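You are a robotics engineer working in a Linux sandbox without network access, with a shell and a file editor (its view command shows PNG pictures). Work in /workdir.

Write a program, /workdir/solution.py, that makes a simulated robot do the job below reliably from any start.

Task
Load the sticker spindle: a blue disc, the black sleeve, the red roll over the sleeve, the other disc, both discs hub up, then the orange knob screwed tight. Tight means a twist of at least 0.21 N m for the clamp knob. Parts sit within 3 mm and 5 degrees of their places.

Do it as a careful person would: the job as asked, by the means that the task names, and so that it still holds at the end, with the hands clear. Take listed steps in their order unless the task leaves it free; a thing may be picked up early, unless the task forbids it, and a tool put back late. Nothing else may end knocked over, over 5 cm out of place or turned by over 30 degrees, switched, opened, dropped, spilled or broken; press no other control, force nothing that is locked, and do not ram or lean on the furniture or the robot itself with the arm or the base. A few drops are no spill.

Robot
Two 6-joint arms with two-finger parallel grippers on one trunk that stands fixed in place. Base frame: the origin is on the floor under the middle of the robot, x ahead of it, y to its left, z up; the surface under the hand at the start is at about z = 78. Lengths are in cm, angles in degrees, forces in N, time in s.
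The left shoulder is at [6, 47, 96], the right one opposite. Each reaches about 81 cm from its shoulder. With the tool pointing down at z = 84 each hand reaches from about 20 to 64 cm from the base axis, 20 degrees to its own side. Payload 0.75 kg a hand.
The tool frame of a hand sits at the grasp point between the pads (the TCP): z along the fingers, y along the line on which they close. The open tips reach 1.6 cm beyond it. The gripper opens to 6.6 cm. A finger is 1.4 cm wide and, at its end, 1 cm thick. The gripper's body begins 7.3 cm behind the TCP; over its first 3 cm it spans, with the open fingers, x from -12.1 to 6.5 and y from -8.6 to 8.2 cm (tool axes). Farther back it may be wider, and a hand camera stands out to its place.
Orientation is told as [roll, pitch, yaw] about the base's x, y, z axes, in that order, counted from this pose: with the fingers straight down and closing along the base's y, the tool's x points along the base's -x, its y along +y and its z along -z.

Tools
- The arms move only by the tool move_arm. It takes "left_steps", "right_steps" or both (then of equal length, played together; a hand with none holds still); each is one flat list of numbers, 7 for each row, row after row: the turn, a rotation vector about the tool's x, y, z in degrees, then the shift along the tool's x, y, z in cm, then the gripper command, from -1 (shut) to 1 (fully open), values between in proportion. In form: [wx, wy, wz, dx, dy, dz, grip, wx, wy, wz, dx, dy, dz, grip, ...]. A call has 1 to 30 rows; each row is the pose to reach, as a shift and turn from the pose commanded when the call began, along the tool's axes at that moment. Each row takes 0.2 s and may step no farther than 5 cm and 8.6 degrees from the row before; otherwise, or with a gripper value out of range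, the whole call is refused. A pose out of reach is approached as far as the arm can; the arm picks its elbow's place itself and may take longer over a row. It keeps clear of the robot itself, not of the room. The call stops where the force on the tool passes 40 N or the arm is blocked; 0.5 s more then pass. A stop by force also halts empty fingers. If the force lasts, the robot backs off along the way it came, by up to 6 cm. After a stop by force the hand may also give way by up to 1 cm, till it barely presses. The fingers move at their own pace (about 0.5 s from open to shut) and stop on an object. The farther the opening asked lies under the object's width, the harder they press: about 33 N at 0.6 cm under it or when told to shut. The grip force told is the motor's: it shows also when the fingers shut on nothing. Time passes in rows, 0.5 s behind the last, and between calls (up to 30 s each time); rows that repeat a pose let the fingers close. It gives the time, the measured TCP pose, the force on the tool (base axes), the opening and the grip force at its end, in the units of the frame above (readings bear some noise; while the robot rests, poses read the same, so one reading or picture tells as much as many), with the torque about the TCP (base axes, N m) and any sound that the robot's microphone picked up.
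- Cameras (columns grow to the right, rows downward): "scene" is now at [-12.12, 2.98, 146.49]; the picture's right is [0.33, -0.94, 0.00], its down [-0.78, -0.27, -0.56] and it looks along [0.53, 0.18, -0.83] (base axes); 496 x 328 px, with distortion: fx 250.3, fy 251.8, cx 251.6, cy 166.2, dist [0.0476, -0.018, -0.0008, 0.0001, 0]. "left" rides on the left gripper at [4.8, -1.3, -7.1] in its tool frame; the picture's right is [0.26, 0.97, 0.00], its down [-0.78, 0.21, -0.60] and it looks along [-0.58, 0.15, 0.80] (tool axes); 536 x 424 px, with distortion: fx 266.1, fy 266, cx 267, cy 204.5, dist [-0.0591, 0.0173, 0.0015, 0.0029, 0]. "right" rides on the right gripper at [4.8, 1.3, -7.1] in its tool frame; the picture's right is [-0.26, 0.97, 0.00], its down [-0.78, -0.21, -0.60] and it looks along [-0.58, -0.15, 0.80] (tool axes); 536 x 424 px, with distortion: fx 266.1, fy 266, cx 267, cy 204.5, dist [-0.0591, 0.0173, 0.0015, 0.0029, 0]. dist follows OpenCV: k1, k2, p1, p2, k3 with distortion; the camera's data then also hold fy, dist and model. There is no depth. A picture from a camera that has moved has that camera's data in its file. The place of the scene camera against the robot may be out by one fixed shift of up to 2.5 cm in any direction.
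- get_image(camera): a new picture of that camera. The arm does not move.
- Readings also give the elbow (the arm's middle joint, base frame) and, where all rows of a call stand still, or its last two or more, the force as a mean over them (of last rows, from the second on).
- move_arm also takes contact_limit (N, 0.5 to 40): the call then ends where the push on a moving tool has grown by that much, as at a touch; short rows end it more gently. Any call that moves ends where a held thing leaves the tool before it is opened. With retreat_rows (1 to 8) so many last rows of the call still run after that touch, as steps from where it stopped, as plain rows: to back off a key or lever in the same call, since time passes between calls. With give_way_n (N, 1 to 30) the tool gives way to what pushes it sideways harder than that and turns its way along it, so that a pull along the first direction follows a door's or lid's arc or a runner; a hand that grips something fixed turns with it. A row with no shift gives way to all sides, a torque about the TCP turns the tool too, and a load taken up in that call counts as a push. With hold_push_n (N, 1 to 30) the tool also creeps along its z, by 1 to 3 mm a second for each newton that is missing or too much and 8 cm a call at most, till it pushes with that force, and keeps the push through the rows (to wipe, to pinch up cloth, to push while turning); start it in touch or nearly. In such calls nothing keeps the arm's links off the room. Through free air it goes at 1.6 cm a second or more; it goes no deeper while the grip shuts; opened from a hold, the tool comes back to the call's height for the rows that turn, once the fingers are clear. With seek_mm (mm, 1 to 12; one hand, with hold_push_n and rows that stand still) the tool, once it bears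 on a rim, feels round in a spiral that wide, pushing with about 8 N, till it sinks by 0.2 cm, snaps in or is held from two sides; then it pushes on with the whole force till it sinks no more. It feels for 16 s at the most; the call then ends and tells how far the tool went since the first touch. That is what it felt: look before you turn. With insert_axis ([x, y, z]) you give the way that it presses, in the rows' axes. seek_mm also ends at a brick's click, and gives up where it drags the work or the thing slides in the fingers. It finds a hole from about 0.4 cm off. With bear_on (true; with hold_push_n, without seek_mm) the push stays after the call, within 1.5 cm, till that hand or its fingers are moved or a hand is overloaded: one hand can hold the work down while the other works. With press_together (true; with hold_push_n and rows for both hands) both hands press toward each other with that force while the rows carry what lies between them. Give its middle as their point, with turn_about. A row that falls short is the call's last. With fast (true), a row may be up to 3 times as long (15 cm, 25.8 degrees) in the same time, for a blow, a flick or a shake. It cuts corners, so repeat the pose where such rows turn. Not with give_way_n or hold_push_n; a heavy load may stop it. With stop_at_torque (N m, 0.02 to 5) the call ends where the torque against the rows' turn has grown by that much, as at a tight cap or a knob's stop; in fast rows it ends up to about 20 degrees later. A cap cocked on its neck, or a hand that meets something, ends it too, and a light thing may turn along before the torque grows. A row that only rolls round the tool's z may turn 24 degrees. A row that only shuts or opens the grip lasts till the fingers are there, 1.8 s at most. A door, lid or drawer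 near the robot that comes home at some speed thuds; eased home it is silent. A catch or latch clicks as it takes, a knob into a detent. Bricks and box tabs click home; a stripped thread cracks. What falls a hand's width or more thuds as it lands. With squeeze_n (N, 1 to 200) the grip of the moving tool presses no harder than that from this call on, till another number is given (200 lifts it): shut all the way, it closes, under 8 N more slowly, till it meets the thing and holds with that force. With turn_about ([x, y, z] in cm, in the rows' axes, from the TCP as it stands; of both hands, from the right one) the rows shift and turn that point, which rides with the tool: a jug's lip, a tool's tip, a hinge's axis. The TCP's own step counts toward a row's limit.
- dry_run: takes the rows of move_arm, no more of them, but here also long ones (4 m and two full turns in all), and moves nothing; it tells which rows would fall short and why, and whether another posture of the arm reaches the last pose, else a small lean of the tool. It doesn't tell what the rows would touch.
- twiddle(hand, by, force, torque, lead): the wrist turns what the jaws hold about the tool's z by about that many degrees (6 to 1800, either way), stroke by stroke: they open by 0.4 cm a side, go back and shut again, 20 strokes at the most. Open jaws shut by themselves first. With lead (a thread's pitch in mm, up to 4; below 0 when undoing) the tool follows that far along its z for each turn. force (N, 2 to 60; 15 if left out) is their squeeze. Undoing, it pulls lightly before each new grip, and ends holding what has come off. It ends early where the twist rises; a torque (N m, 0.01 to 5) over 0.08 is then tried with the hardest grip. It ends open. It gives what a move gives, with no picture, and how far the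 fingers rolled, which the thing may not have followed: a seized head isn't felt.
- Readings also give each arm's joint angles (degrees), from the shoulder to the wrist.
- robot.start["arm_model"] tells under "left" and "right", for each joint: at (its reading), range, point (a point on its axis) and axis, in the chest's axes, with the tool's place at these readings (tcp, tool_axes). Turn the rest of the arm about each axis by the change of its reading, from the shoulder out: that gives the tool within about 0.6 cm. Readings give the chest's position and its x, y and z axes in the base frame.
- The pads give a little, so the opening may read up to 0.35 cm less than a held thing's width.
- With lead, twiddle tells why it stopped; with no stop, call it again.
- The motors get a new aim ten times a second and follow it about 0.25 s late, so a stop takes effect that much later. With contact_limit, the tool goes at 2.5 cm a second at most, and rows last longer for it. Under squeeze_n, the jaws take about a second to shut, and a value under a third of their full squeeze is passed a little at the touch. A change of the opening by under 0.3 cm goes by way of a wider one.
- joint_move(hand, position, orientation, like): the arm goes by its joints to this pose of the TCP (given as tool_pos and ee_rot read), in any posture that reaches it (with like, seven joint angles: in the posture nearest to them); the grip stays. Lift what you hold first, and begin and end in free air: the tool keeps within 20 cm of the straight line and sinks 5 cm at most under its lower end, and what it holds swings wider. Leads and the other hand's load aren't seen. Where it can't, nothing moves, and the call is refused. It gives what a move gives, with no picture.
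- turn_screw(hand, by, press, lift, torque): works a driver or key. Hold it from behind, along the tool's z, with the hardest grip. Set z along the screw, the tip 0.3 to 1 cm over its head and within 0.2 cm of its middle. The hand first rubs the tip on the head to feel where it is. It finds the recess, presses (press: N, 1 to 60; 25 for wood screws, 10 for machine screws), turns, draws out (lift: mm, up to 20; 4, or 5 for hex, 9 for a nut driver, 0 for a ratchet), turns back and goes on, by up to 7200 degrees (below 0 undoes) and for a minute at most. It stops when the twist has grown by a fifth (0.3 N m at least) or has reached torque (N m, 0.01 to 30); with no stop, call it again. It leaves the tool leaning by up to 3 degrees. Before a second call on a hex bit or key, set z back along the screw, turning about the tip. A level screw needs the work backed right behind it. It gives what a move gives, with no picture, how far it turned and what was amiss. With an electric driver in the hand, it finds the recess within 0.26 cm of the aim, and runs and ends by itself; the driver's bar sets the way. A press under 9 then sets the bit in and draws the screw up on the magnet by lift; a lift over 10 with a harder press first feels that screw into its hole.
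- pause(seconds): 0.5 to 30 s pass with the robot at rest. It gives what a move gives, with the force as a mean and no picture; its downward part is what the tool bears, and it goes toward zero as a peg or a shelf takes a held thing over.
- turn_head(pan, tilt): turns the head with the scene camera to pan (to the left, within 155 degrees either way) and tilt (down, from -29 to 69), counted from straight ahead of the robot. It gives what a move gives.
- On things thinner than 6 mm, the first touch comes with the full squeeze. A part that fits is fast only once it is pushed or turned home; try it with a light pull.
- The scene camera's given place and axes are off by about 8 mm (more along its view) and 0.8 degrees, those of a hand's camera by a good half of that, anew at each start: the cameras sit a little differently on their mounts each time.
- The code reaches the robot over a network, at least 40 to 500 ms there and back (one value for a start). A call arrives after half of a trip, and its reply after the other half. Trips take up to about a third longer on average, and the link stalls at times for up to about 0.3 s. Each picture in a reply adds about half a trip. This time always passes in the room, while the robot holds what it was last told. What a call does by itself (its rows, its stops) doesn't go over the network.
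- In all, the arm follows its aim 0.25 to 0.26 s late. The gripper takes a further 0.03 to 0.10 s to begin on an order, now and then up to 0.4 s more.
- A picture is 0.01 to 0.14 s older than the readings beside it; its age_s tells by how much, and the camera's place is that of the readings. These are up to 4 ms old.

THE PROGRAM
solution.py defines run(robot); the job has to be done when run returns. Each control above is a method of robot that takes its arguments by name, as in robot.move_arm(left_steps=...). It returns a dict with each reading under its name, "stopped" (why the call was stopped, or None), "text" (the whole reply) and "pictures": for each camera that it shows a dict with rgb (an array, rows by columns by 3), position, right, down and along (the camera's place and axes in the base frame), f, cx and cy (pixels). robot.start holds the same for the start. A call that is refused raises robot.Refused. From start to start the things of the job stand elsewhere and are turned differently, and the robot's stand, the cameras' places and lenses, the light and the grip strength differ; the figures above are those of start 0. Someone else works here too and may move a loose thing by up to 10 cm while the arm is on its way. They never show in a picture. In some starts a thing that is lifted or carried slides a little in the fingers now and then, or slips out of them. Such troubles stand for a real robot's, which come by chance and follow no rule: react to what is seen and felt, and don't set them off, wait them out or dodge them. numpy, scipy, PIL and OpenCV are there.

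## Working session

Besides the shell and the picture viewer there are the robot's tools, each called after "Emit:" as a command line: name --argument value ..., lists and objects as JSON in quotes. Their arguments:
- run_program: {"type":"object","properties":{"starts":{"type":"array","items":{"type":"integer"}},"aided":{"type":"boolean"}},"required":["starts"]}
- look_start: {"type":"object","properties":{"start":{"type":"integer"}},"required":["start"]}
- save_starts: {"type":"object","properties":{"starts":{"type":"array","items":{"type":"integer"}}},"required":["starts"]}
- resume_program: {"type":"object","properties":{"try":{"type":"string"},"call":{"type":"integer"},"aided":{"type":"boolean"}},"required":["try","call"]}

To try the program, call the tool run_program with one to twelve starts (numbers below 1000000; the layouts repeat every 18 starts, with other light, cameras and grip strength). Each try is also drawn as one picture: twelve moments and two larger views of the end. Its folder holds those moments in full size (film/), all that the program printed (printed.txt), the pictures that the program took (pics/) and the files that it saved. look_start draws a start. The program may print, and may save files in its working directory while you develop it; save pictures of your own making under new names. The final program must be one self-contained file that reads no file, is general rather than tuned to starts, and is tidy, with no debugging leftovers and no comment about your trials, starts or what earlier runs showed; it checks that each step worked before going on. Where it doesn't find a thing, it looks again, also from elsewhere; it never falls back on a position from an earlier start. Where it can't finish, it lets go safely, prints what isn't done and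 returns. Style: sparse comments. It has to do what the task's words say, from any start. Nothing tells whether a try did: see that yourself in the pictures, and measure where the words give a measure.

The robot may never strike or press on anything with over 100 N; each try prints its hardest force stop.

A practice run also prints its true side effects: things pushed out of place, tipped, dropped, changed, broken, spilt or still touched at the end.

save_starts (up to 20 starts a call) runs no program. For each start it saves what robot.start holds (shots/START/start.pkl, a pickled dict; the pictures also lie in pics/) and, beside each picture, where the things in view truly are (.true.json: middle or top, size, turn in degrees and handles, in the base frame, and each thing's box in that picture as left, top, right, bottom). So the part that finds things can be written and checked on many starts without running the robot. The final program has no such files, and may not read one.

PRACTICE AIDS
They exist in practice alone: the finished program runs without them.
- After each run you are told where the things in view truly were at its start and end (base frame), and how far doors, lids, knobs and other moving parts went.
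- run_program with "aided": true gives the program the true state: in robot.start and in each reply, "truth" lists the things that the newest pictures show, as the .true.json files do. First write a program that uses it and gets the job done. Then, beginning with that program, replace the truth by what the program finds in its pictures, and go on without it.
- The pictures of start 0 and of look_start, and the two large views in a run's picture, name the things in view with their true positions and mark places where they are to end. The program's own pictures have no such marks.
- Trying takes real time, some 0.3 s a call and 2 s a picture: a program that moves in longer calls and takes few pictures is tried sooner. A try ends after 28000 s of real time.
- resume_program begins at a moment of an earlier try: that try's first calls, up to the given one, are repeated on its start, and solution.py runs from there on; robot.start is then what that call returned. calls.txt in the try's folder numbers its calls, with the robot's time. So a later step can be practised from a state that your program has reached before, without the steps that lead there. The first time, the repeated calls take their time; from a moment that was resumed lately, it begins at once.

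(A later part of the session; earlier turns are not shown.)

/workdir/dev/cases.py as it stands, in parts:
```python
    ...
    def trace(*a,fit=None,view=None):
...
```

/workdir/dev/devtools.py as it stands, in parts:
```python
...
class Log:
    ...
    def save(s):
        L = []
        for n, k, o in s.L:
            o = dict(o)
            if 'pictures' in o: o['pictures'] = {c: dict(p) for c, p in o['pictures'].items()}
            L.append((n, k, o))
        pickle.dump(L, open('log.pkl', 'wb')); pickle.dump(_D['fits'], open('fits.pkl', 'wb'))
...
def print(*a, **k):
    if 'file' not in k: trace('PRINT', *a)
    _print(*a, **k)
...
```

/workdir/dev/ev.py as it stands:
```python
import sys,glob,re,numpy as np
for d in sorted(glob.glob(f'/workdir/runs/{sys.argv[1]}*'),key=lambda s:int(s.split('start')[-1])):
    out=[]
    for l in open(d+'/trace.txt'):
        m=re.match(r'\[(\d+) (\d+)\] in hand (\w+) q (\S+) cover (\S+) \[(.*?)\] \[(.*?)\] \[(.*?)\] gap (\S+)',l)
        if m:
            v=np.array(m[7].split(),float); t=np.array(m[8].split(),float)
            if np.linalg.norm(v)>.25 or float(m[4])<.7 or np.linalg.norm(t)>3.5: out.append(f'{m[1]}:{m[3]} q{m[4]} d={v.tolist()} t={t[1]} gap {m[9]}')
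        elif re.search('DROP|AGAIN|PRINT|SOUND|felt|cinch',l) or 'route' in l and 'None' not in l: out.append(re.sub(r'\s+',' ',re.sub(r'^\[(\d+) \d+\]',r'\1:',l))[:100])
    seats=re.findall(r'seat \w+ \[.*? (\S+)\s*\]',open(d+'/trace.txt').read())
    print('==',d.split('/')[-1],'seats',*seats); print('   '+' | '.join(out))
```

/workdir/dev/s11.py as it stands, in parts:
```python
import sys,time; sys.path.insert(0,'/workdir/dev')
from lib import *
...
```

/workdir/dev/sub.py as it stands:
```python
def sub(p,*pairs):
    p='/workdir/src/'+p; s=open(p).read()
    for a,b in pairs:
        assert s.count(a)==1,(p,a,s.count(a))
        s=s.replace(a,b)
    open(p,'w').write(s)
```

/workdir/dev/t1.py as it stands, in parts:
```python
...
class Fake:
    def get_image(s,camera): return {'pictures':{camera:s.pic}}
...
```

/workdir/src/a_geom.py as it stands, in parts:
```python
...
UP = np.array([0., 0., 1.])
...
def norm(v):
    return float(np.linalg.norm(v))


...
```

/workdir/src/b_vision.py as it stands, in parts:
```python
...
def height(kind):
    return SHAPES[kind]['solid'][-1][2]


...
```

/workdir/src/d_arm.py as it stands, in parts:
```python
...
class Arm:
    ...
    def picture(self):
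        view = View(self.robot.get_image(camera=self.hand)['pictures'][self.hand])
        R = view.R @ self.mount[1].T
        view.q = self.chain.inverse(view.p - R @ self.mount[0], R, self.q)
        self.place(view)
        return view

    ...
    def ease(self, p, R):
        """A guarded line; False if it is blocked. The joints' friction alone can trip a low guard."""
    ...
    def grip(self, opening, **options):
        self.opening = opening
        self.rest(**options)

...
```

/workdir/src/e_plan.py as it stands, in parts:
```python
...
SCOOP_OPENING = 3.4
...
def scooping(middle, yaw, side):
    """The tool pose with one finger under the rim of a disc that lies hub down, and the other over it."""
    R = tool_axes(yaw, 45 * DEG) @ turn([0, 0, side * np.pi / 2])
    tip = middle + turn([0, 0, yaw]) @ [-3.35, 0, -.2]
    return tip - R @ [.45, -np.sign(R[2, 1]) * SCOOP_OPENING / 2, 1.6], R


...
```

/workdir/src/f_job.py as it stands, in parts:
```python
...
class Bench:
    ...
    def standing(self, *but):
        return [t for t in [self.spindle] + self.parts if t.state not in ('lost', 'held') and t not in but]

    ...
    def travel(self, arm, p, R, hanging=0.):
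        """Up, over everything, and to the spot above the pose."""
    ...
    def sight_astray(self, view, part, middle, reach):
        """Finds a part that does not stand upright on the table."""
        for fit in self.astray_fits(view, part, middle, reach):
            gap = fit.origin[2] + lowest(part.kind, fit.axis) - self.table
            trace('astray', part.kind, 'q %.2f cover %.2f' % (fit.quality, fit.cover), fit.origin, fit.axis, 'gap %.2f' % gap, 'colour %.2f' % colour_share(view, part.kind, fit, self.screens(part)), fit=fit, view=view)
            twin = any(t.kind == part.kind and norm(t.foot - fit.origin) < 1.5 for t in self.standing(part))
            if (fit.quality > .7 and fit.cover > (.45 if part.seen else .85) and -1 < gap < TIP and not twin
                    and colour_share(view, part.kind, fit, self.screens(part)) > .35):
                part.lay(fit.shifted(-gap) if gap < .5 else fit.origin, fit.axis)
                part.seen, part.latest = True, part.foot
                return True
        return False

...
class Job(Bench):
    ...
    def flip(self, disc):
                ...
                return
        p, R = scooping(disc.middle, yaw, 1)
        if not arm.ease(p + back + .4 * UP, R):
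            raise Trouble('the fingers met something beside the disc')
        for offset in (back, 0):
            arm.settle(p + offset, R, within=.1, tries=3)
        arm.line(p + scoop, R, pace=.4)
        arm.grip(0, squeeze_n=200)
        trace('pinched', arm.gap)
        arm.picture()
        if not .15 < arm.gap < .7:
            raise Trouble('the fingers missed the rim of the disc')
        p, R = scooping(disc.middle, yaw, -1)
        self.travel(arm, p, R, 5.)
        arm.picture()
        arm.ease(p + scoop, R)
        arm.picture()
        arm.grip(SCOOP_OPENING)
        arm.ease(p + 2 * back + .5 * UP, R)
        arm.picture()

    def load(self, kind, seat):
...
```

```bash
cd /workdir; cp -r src src_v4; cat > /tmp/e1.py <<'EOF'
import sys; sys.path.insert(0,'/workdir/dev')
from sub import sub
sub('f_job.py',
("""        trace('pinched', arm.gap)
        arm.picture()
""","""        trace('pinched', arm.gap)
"""),
("""        self.travel(arm, p, R, 5.)
        arm.picture()
        arm.ease(p + scoop, R)
        arm.picture()
        arm.grip(SCOOP_OPENING)
        arm.ease(p + 2 * back + .5 * UP, R)
        arm.picture()
""","""        self.travel(arm, p, R, 5.)
        arm.ease(p + scoop, R)
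        arm.grip(SCOOP_OPENING)
        arm.ease(p + 2 * back + .5 * UP, R)
"""),
("""            twin = any(t.kind == part.kind and norm(t.foot - fit.origin) < 1.5 for t in self.standing(part))
""","""            twin = any(t.kind == part.kind and norm(t.middle - fit.origin - fit.axis * height(t.kind) / 2) < 2
                       for t in self.standing(part))
"""),
)
sub('e_plan.py',("[-3.35, 0, -.2]","[-3.35, 0, -.1]"))
EOF
python /tmp/e1.py; sed -n 284,300p src/f_job.py; dev/mk.sh; ls runs | tail -5
```

```text
        self.mount(part, level)
        for distance, twist in ((13, 0), (12, .9), (12, -.9)):
            self.view_from(arm, self.axis_point(level), distance, twist)
            if part in self.look(arm):
                trace('seat', part.kind, part.foot - self.spindle.foot)
                if abs(part.foot[2] - self.table - level) < SEAT_TOLERANCE:
                    return True
        part.lose()
        return False


# ---------------------------------------------------------------- the job

# leans of the fingers against a part's axis, for a part that stands and for one that is toppled
LEANS = np.array([0, 6, 12, 18, 24, 30, 36]) * DEG
RIGHTING_LEANS = np.array([57, -43, 137, -123, 147, -133, 90, -90]) * DEG
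PITCH = .1
017_start6
018_start4
018_start6
019_start4
019_start6
```

Emit:
run_program --starts '[62,63,64,65,66,67,68,69,70,71,72,73]'

```text
start 62: the program ran to its end; ended at 378 s after 236 calls; force stops 0; side effects: none; picture: runs/020_start62/film.png
truly, at the start (base frame, cm): guide disc middle [36.4, 13.2, 78.9], turned -159.0 degrees; core sleeve middle [48.6, -3.5, 80.2], turned 93.0 degrees; sticker roll middle [49.4, -20.9, 80.8], turned -94.0 degrees; guide disc middle [49.3, 7.0, 78.9], turned -127.0 degrees; clamp knob middle [36.3, -2.9, 78.9], turned -52.0 degrees; parcel scale tare button middle [57.6, -25.0, 84.4], slid to -0.0 (shut 0.0, open 0.2)
truly, at the end (base frame, cm): guide disc middle [42.2, -7.5, 86.5], turned -174.0 degrees; sticker roll middle [42.3, -7.5, 82.6], turned -63.0 degrees; guide disc middle [42.2, -7.5, 80.3], turned -141.0 degrees; clamp knob middle [42.2, -7.5, 88.3], turned 3.0 degrees; parcel scale tare button middle [57.6, -25.0, 84.4], slid to -0.0 (shut 0.0, open 0.2)
truly, parts that move: parcel scale tare button slides from 0 (shut) to 2 (open) mm: -0 at the start, -0 to -0 on the way, -0 at the end; mode dial turns from -40 (shut) to 40 (open) degrees: -40 at the start, -40 to -40 on the way, -40 at the end; undo key slides from 0 (shut) to 3 (open) mm: -0 at the start, -0 to -0 on the way, -0 at the end; feed key slides from 0 (shut) to 3 (open) mm: -0 at the start, -0 to -0 on the way, -0 at the end
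The spindle is loaded.

start 63: the program ran to its end; ended at 438 s after 256 calls; force stops 0; side effects: none; picture: runs/020_start63/film.png
truly, at the start (base frame, cm): guide disc middle [42.5, 18.4, 78.9], turned 27.0 degrees; core sleeve middle [39.9, -2.8, 80.2], turned 101.0 degrees; sticker roll middle [53.1, -4.9, 80.8], turned -95.0 degrees; guide disc middle [56.7, 19.9, 78.9], turned -5.0 degrees; clamp knob middle [38.8, -12.9, 78.9], turned 73.0 degrees; parcel scale tare button middle [62.6, -10.0, 84.4], slid to -0.0 (shut 0.0, open 0.2)
truly, at the end (base frame, cm): guide disc middle [47.2, 7.5, 80.3], turned 28.0 degrees; sticker roll middle [47.2, 7.4, 82.6], turned -90.0 degrees; guide disc middle [47.2, 7.5, 86.5], turned -19.0 degrees; clamp knob middle [47.2, 7.5, 88.3], turned 94.0 degrees
truly, parts that move: parcel scale tare button slides from 0 (shut) to 2 (open) mm: -0 at the start, -0 to -0 on the way, -0 at the end; mode dial turns from -40 (shut) to 40 (open) degrees: -40 at the start, -40 to -40 on the way, -40 at the end; undo key slides from 0 (shut) to 3 (open) mm: -0 at the start, -0 to -0 on the way, -0 at the end; feed key slides from 0 (shut) to 3 (open) mm: -0 at the start, -0 to -0 on the way, -0 at the end; print key slides from 0 (shut) to 3 (open) mm: -0 at the start, -0 to -0 on the way, -0 at the end
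The spindle is loaded.

start 64: the program ran to its end; ended at 433 s after 229 calls; force stops 0; side effects: none; picture: runs/020_start64/film.png
truly, at the start (base frame, cm): guide disc middle [28.9, -4.4, 78.9], turned -10.0 degrees; core sleeve middle [45.3, -8.3, 80.2], turned 178.0 degrees; sticker roll middle [53.3, -5.4, 80.8], turned -26.0 degrees; guide disc middle [34.9, 13.1, 78.9], turned 91.0 degrees; clamp knob middle [31.7, -21.3, 78.9], turned -68.0 degrees; parcel scale tare button middle [52.6, -30.0, 84.4], slid to -0.0 (shut 0.0, open 0.2); parcel scale middle [64.5, -24.0, 97.0], turned -90.0 degrees; rubber stamp middle [61.0, -51.0, 90.9], turned -80.0 degrees
truly, at the end (base frame, cm): guide disc middle [37.3, -12.5, 80.3], turned -25.0 degrees; core sleeve middle [37.3, -12.5, 83.4], turned 72.0 degrees; sticker roll middle [37.4, -12.5, 82.6], turned -26.0 degrees; guide disc middle [37.2, -12.5, 86.5], turned 77.0 degrees; clamp knob middle [37.2, -12.5, 88.3], turned -89.0 degrees; parcel scale tare button middle [52.6, -30.0, 84.4], slid to -0.0 (shut 0.0, open 0.2)
truly, parts that move: parcel scale tare button slides from 0 (shut) to 2 (open) mm: -0 at the start, -0 to -0 on the way, -0 at the end; feed key slides from 0 (shut) to 3 (open) mm: -0 at the start, -0 to -0 on the way, -0 at the end; mode dial turns from -40 (shut) to 40 (open) degrees: -40 at the start, -40 to -40 on the way, -40 at the end; undo key slides from 0 (shut) to 3 (open) mm: -0 at the start, -0 to -0 on the way, -0 at the end; printer lid turns from 0 (shut) to 105 (open) degrees: -0 at the start, -0 to -0 on the way, -0 at the end; print key slides from 0 (shut) to 3 (open) mm: -0 at the start, -0 to -0 on the way, -0 at the end
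The spindle is loaded.

start 65: the program ran to its end; ended at 382 s after 234 calls; force stops 0; side effects: none; picture: runs/020_start65/film.png
truly, at the start (base frame, cm): guide disc middle [36.5, 16.4, 78.9], turned 154.0 degrees; core sleeve middle [51.2, 11.4, 80.2], turned 165.0 degrees; sticker roll middle [44.5, -8.3, 80.8], turned 27.0 degrees; guide disc middle [43.1, 30.2, 78.9], turned -163.0 degrees; clamp knob middle [36.7, -9.8, 78.9], turned -151.0 degrees; parcel scale tare button middle [57.6, -15.0, 84.4], slid to -0.0 (shut 0.0, open 0.2)
truly, at the end (base frame, cm): guide disc middle [42.3, 2.5, 80.3], turned 154.0 degrees; sticker roll middle [42.2, 2.6, 82.6], turned 42.0 degrees; guide disc middle [42.2, 2.4, 86.5], turned -179.0 degrees; clamp knob middle [42.2, 2.5, 88.3], turned -160.0 degrees
truly, parts that move: parcel scale tare button slides from 0 (shut) to 2 (open) mm: -0 at the start, -0 to -0 on the way, -0 at the end; feed key slides from 0 (shut) to 3 (open) mm: -0 at the start, -0 to -0 on the way, -0 at the end; mode dial turns from -40 (shut) to 40 (open) degrees: -40 at the start, -40 to -40 on the way, -40 at the end; undo key slides from 0 (shut) to 3 (open) mm: -0 at the start, -0 to -0 on the way, -0 at the end
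The spindle is loaded.

start 66: the program ran to its end; ended at 398 s after 244 calls; force stops 0; side effects: none; picture: runs/020_start66/film.png
truly, at the start (base frame, cm): guide disc middle [38.8, 20.9, 78.9], turned -160.0 degrees; core sleeve middle [32.8, 2.7, 80.2], turned -179.0 degrees; sticker roll middle [38.3, 9.0, 80.8], turned -6.0 degrees; guide disc middle [50.5, 13.0, 78.9], turned -1.0 degrees; clamp knob middle [46.2, -22.5, 78.9], turned -42.0 degrees; parcel scale tare button middle [57.6, -20.0, 84.4], slid to -0.0 (shut 0.0, open 0.2); parcel scale middle [69.5, -14.0, 97.0], turned -90.0 degrees
truly, at the end (base frame, cm): guide disc middle [42.2, -2.6, 86.5], turned -174.0 degrees; sticker roll middle [42.2, -2.6, 82.6], turned -21.0 degrees; guide disc middle [42.2, -2.5, 80.3], turned -31.0 degrees; clamp knob middle [42.2, -2.5, 88.3], turned -109.0 degrees; parcel scale tare button middle [57.6, -20.0, 84.4], slid to -0.0 (shut 0.0, open 0.2)
truly, parts that move: parcel scale tare button slides from 0 (shut) to 2 (open) mm: -0 at the start, -0 to -0 on the way, -0 at the end; mode dial turns from -40 (shut) to 40 (open) degrees: -40 at the start, -40 to -40 on the way, -40 at the end; undo key slides from 0 (shut) to 3 (open) mm: -0 at the start, -0 to -0 on the way, -0 at the end; feed key slides from 0 (shut) to 3 (open) mm: -0 at the start, -0 to -0 on the way, -0 at the end; print key slides from 0 (shut) to 3 (open) mm: -0 at the start, -0 to -0 on the way, -0 at the end
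The spindle is loaded.

start 67: the program ran to its end; ended at 461 s after 249 calls; force stops 0; side effects: none; picture: runs/020_start67/film.png
truly, at the start (base frame, cm): guide disc middle [34.3, 21.4, 78.9], turned -132.0 degrees; core sleeve middle [30.7, 12.1, 80.2], turned 87.0 degrees; sticker roll middle [34.3, -9.8, 80.8], turned -117.0 degrees; guide disc middle [47.4, 16.7, 78.9], turned 21.0 degrees; clamp knob middle [27.3, -5.5, 78.9], turned -99.0 degrees; parcel scale tare button middle [52.6, -15.0, 84.4], slid to -0.0 (shut 0.0, open 0.2); parcel scale middle [64.5, -9.0, 97.0], turned -90.0 degrees
truly, at the end (base frame, cm): guide disc middle [37.2, 2.4, 80.3], turned -143.0 degrees; sticker roll middle [37.1, 2.5, 82.6], turned -117.0 degrees; guide disc middle [37.2, 2.5, 86.5], turned -9.0 degrees; clamp knob middle [37.2, 2.5, 88.3], turned -99.0 degrees; parcel scale tare button middle [52.6, -15.0, 84.4], slid to -0.0 (shut 0.0, open 0.2); rubber stamp middle [61.0, -36.0, 90.9], turned -80.0 degrees
truly, parts that move: parcel scale tare button slides from 0 (shut) to 2 (open) mm: -0 at the start, -0 to -0 on the way, -0 at the end; mode dial turns from -40 (shut) to 40 (open) degrees: -40 at the start, -40 to -40 on the way, -40 at the end; feed key slides from 0 (shut) to 3 (open) mm: -0 at the start, -0 to -0 on the way, -0 at the end; undo key slides from 0 (shut) to 3 (open) mm: -0 at the start, -0 to -0 on the way, -0 at the end; print key slides from 0 (shut) to 3 (open) mm: -0 at the start, -0 to -0 on the way, -0 at the end
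The spindle is loaded.

start 68: the program ran to its end; ended at 399 s after 236 calls; force stops 0; side effects: none; picture: runs/020_start68/film.png
truly, at the start (base frame, cm): guide disc middle [46.2, 22.7, 78.9], turned 69.0 degrees; core sleeve middle [37.1, 22.9, 80.2], turned 141.0 degrees; sticker roll middle [53.3, -4.8, 80.8], turned 79.0 degrees; guide disc middle [56.1, 35.3, 78.9], turned -164.0 degrees; clamp knob middle [56.1, 21.6, 78.9], turned 145.0 degrees; parcel scale tare button middle [62.6, -5.0, 84.4], slid to -0.0 (shut 0.0, open 0.2)
truly, at the end (base frame, cm): guide disc middle [47.2, 12.4, 80.3], turned 54.0 degrees; sticker roll middle [47.3, 12.4, 82.6], turned 64.0 degrees; guide disc middle [47.2, 12.4, 86.5], turned 166.0 degrees; clamp knob middle [47.2, 12.5, 88.3], turned 72.0 degrees
truly, parts that move: parcel scale tare button slides from 0 (shut) to 2 (open) mm: -0 at the start, -0 to -0 on the way, -0 at the end; undo key slides from 0 (shut) to 3 (open) mm: -0 at the start, -0 to -0 on the way, -0 at the end; mode dial turns from -40 (shut) to 40 (open) degrees: -40 at the start, -40 to -40 on the way, -40 at the end; print key slides from 0 (shut) to 3 (open) mm: -0 at the start, -0 to -0 on the way, -0 at the end; terminal power switch turns from -12 (shut) to 12 (open) degrees: 12 at the start, 12 to 12 on the way, 12 at the end; feed key slides from 0 (shut) to 3 (open) mm: -0 at the start, -0 to -0 on the way, -0 at the end
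The spindle is loaded.

start 69: the program ran to its end; ended at 431 s after 249 calls; force stops 0; side effects: none; picture: runs/020_start69/film.png
truly, at the start (base frame, cm): guide disc middle [43.1, 27.8, 78.9], turned -95.0 degrees; core sleeve middle [38.2, -13.3, 80.2], turned 68.0 degrees; sticker roll middle [47.9, -11.5, 80.8], turned -105.0 degrees; guide disc middle [46.3, 16.3, 78.9], turned -103.0 degrees; clamp knob middle [37.5, -18.8, 78.9], turned 159.0 degrees; parcel scale tare button middle [57.6, -15.0, 84.4], slid to -0.0 (shut 0.0, open 0.2); rubber stamp middle [66.0, -36.0, 90.9], turned -80.0 degrees; parcel scale middle [69.5, -9.0, 97.0], turned -90.0 degrees
truly, at the end (base frame, cm): guide disc middle [42.2, 2.4, 86.5], turned -111.0 degrees; sticker roll middle [42.3, 2.6, 82.6], turned -87.0 degrees; guide disc middle [42.3, 2.5, 80.3], turned -117.0 degrees; clamp knob middle [42.2, 2.5, 88.3], turned 134.0 degrees
truly, parts that move: parcel scale tare button slides from 0 (shut) to 2 (open) mm: -0 at the start, -0 to -0 on the way, -0 at the end
The spindle is loaded.

start 70: the program ran to its end; ended at 425 s after 237 calls; force stops 0; side effects: none; picture: runs/020_start70/film.png
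truly, at the start (base frame, cm): guide disc middle [32.7, 8.3, 78.9], turned -170.0 degrees; core sleeve middle [28.1, -21.1, 80.2], turned -46.0 degrees; sticker roll middle [38.2, -19.1, 80.8], turned 179.0 degrees; guide disc middle [34.0, 25.0, 78.9], turned -129.0 degrees; clamp knob middle [43.8, -7.9, 78.9], turned -67.0 degrees; parcel scale tare button middle [52.6, -20.0, 84.4], slid to -0.0 (shut 0.0, open 0.2); rubber stamp middle [61.0, -41.0, 90.9], turned -80.0 degrees; parcel scale middle [64.5, -14.0, 97.0], turned -90.0 degrees
truly, at the end (base frame, cm): guide disc middle [37.2, -2.6, 80.3], turned -168.0 degrees; sticker roll middle [37.3, -2.5, 82.6], turned -165.0 degrees; guide disc middle [37.2, -2.5, 86.5], turned -144.0 degrees; clamp knob middle [37.2, -2.5, 88.3], turned 138.0 degrees; parcel scale tare button middle [52.6, -20.0, 84.4], slid to -0.0 (shut 0.0, open 0.2); rubber stamp middle [61.0, -41.0, 90.9], turned -80.0 degrees
truly, parts that move: parcel scale tare button slides from 0 (shut) to 2 (open) mm: -0 at the start, -0 to -0 on the way, -0 at the end
The spindle is loaded.

start 71: the program ran to its end; ended at 501 s after 258 calls; force stops 0; side effects: none; picture: runs/020_start71/film.png
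truly, at the start (base frame, cm): guide disc middle [30.4, 36.0, 78.9], turned 39.0 degrees; core sleeve middle [36.7, -5.6, 80.2], turned 167.0 degrees; sticker roll middle [43.5, 1.7, 80.8], turned 45.0 degrees; guide disc middle [43.2, 33.1, 78.9], turned -14.0 degrees; clamp knob middle [32.2, 3.1, 78.9], turned -10.0 degrees; parcel scale tare button middle [52.6, -5.0, 84.4], slid to -0.0 (shut 0.0, open 0.2); parcel scale middle [64.5, 1.0, 97.0], turned -90.0 degrees; rubber stamp middle [61.0, -26.0, 90.9], turned -80.0 degrees
truly, at the end (base frame, cm): guide disc middle [37.2, 12.6, 86.5], turned 25.0 degrees; sticker roll middle [37.2, 12.5, 82.6], turned 50.0 degrees; guide disc middle [37.2, 12.5, 80.3], turned -39.0 degrees; clamp knob middle [37.2, 12.5, 88.3], turned -171.0 degrees
truly, parts that move: parcel scale tare button slides from 0 (shut) to 2 (open) mm: -0 at the start, -0 to -0 on the way, -0 at the end; mode dial turns from -40 (shut) to 40 (open) degrees: -40 at the start, -40 to -40 on the way, -40 at the end; undo key slides from 0 (shut) to 3 (open) mm: -0 at the start, -0 to -0 on the way, -0 at the end; print key slides from 0 (shut) to 3 (open) mm: -0 at the start, -0 to -0 on the way, -0 at the end; feed key slides from 0 (shut) to 3 (open) mm: -0 at the start, -0 to -0 on the way, -0 at the end
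Trying again: the left arm was stopped on its way up
The spindle is loaded.

start 72: the program ran to its end; ended at 385 s after 252 calls; force stops 0; side effects: none; picture: runs/020_start72/film.png
truly, at the start (base frame, cm): guide disc middle [40.4, 24.9, 78.9], turned -178.0 degrees; core sleeve middle [47.8, -9.0, 80.2], turned 129.0 degrees; sticker roll middle [36.0, -14.3, 80.8], turned 6.0 degrees; guide disc middle [38.1, 13.0, 78.9], turned -90.0 degrees; clamp knob middle [32.7, 2.1, 78.9], turned 161.0 degrees; parcel scale tare button middle [57.6, -15.0, 84.4], slid to -0.0 (shut 0.0, open 0.2); parcel scale middle [69.5, -9.0, 97.0], turned -90.0 degrees; rubber stamp middle [66.0, -36.0, 90.9], turned -80.0 degrees
truly, at the end (base frame, cm): guide disc middle [42.2, 2.5, 86.5], turned 167.0 degrees; sticker roll middle [42.2, 2.4, 82.6], turned 20.0 degrees; guide disc middle [42.1, 2.5, 80.3], turned -92.0 degrees; clamp knob middle [42.2, 2.5, 88.3], turned 125.0 degrees
truly, parts that move: parcel scale tare button slides from 0 (shut) to 2 (open) mm: -0 at the start, -0 to -0 on the way, -0 at the end
The spindle is loaded.

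start 73: the program ran to its end; ended at 392 s after 252 calls; force stops 0; side effects: none; picture: runs/020_start73/film.png
truly, at the start (base frame, cm): guide disc middle [38.3, 13.4, 78.9], turned 74.0 degrees; core sleeve middle [32.6, -15.4, 80.2], turned -51.0 degrees; sticker roll middle [47.1, -24.4, 80.8], turned -126.0 degrees; guide disc middle [51.5, 8.5, 78.9], turned -95.0 degrees; clamp knob middle [34.3, -10.1, 78.9], turned 71.0 degrees; parcel scale tare button middle [57.6, -25.0, 84.4], slid to -0.0 (shut 0.0, open 0.2); parcel scale middle [69.5, -19.0, 97.0], turned -90.0 degrees; rubber stamp middle [66.0, -46.0, 90.9], turned -80.0 degrees
truly, at the end (base frame, cm): guide disc middle [42.2, -7.5, 86.5], turned 73.0 degrees; sticker roll middle [42.3, -7.5, 82.6], turned -112.0 degrees; guide disc middle [42.3, -7.5, 80.3], turned -106.0 degrees; clamp knob middle [42.2, -7.5, 88.3], turned 2.0 degrees; parcel scale tare button middle [57.6, -25.0, 84.4], slid to -0.0 (shut 0.0, open 0.2)
truly, parts that move: parcel scale tare button slides from 0 (shut) to 2 (open) mm: -0 at the start, -0 to -0 on the way, -0 at the end; mode dial turns from -40 (shut) to 40 (open) degrees: -40 at the start, -40 to -40 on the way, -40 at the end; undo key slides from 0 (shut) to 3 (open) mm: -0 at the start, -0 to -0 on the way, -0 at the end; feed key slides from 0 (shut) to 3 (open) mm: -0 at the start, -0 to -0 on the way, -0 at the end; print key slides from 0 (shut) to 3 (open) mm: -0 at the start, -0 to -0 on the way, -0 at the end
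The spindle is loaded.
```

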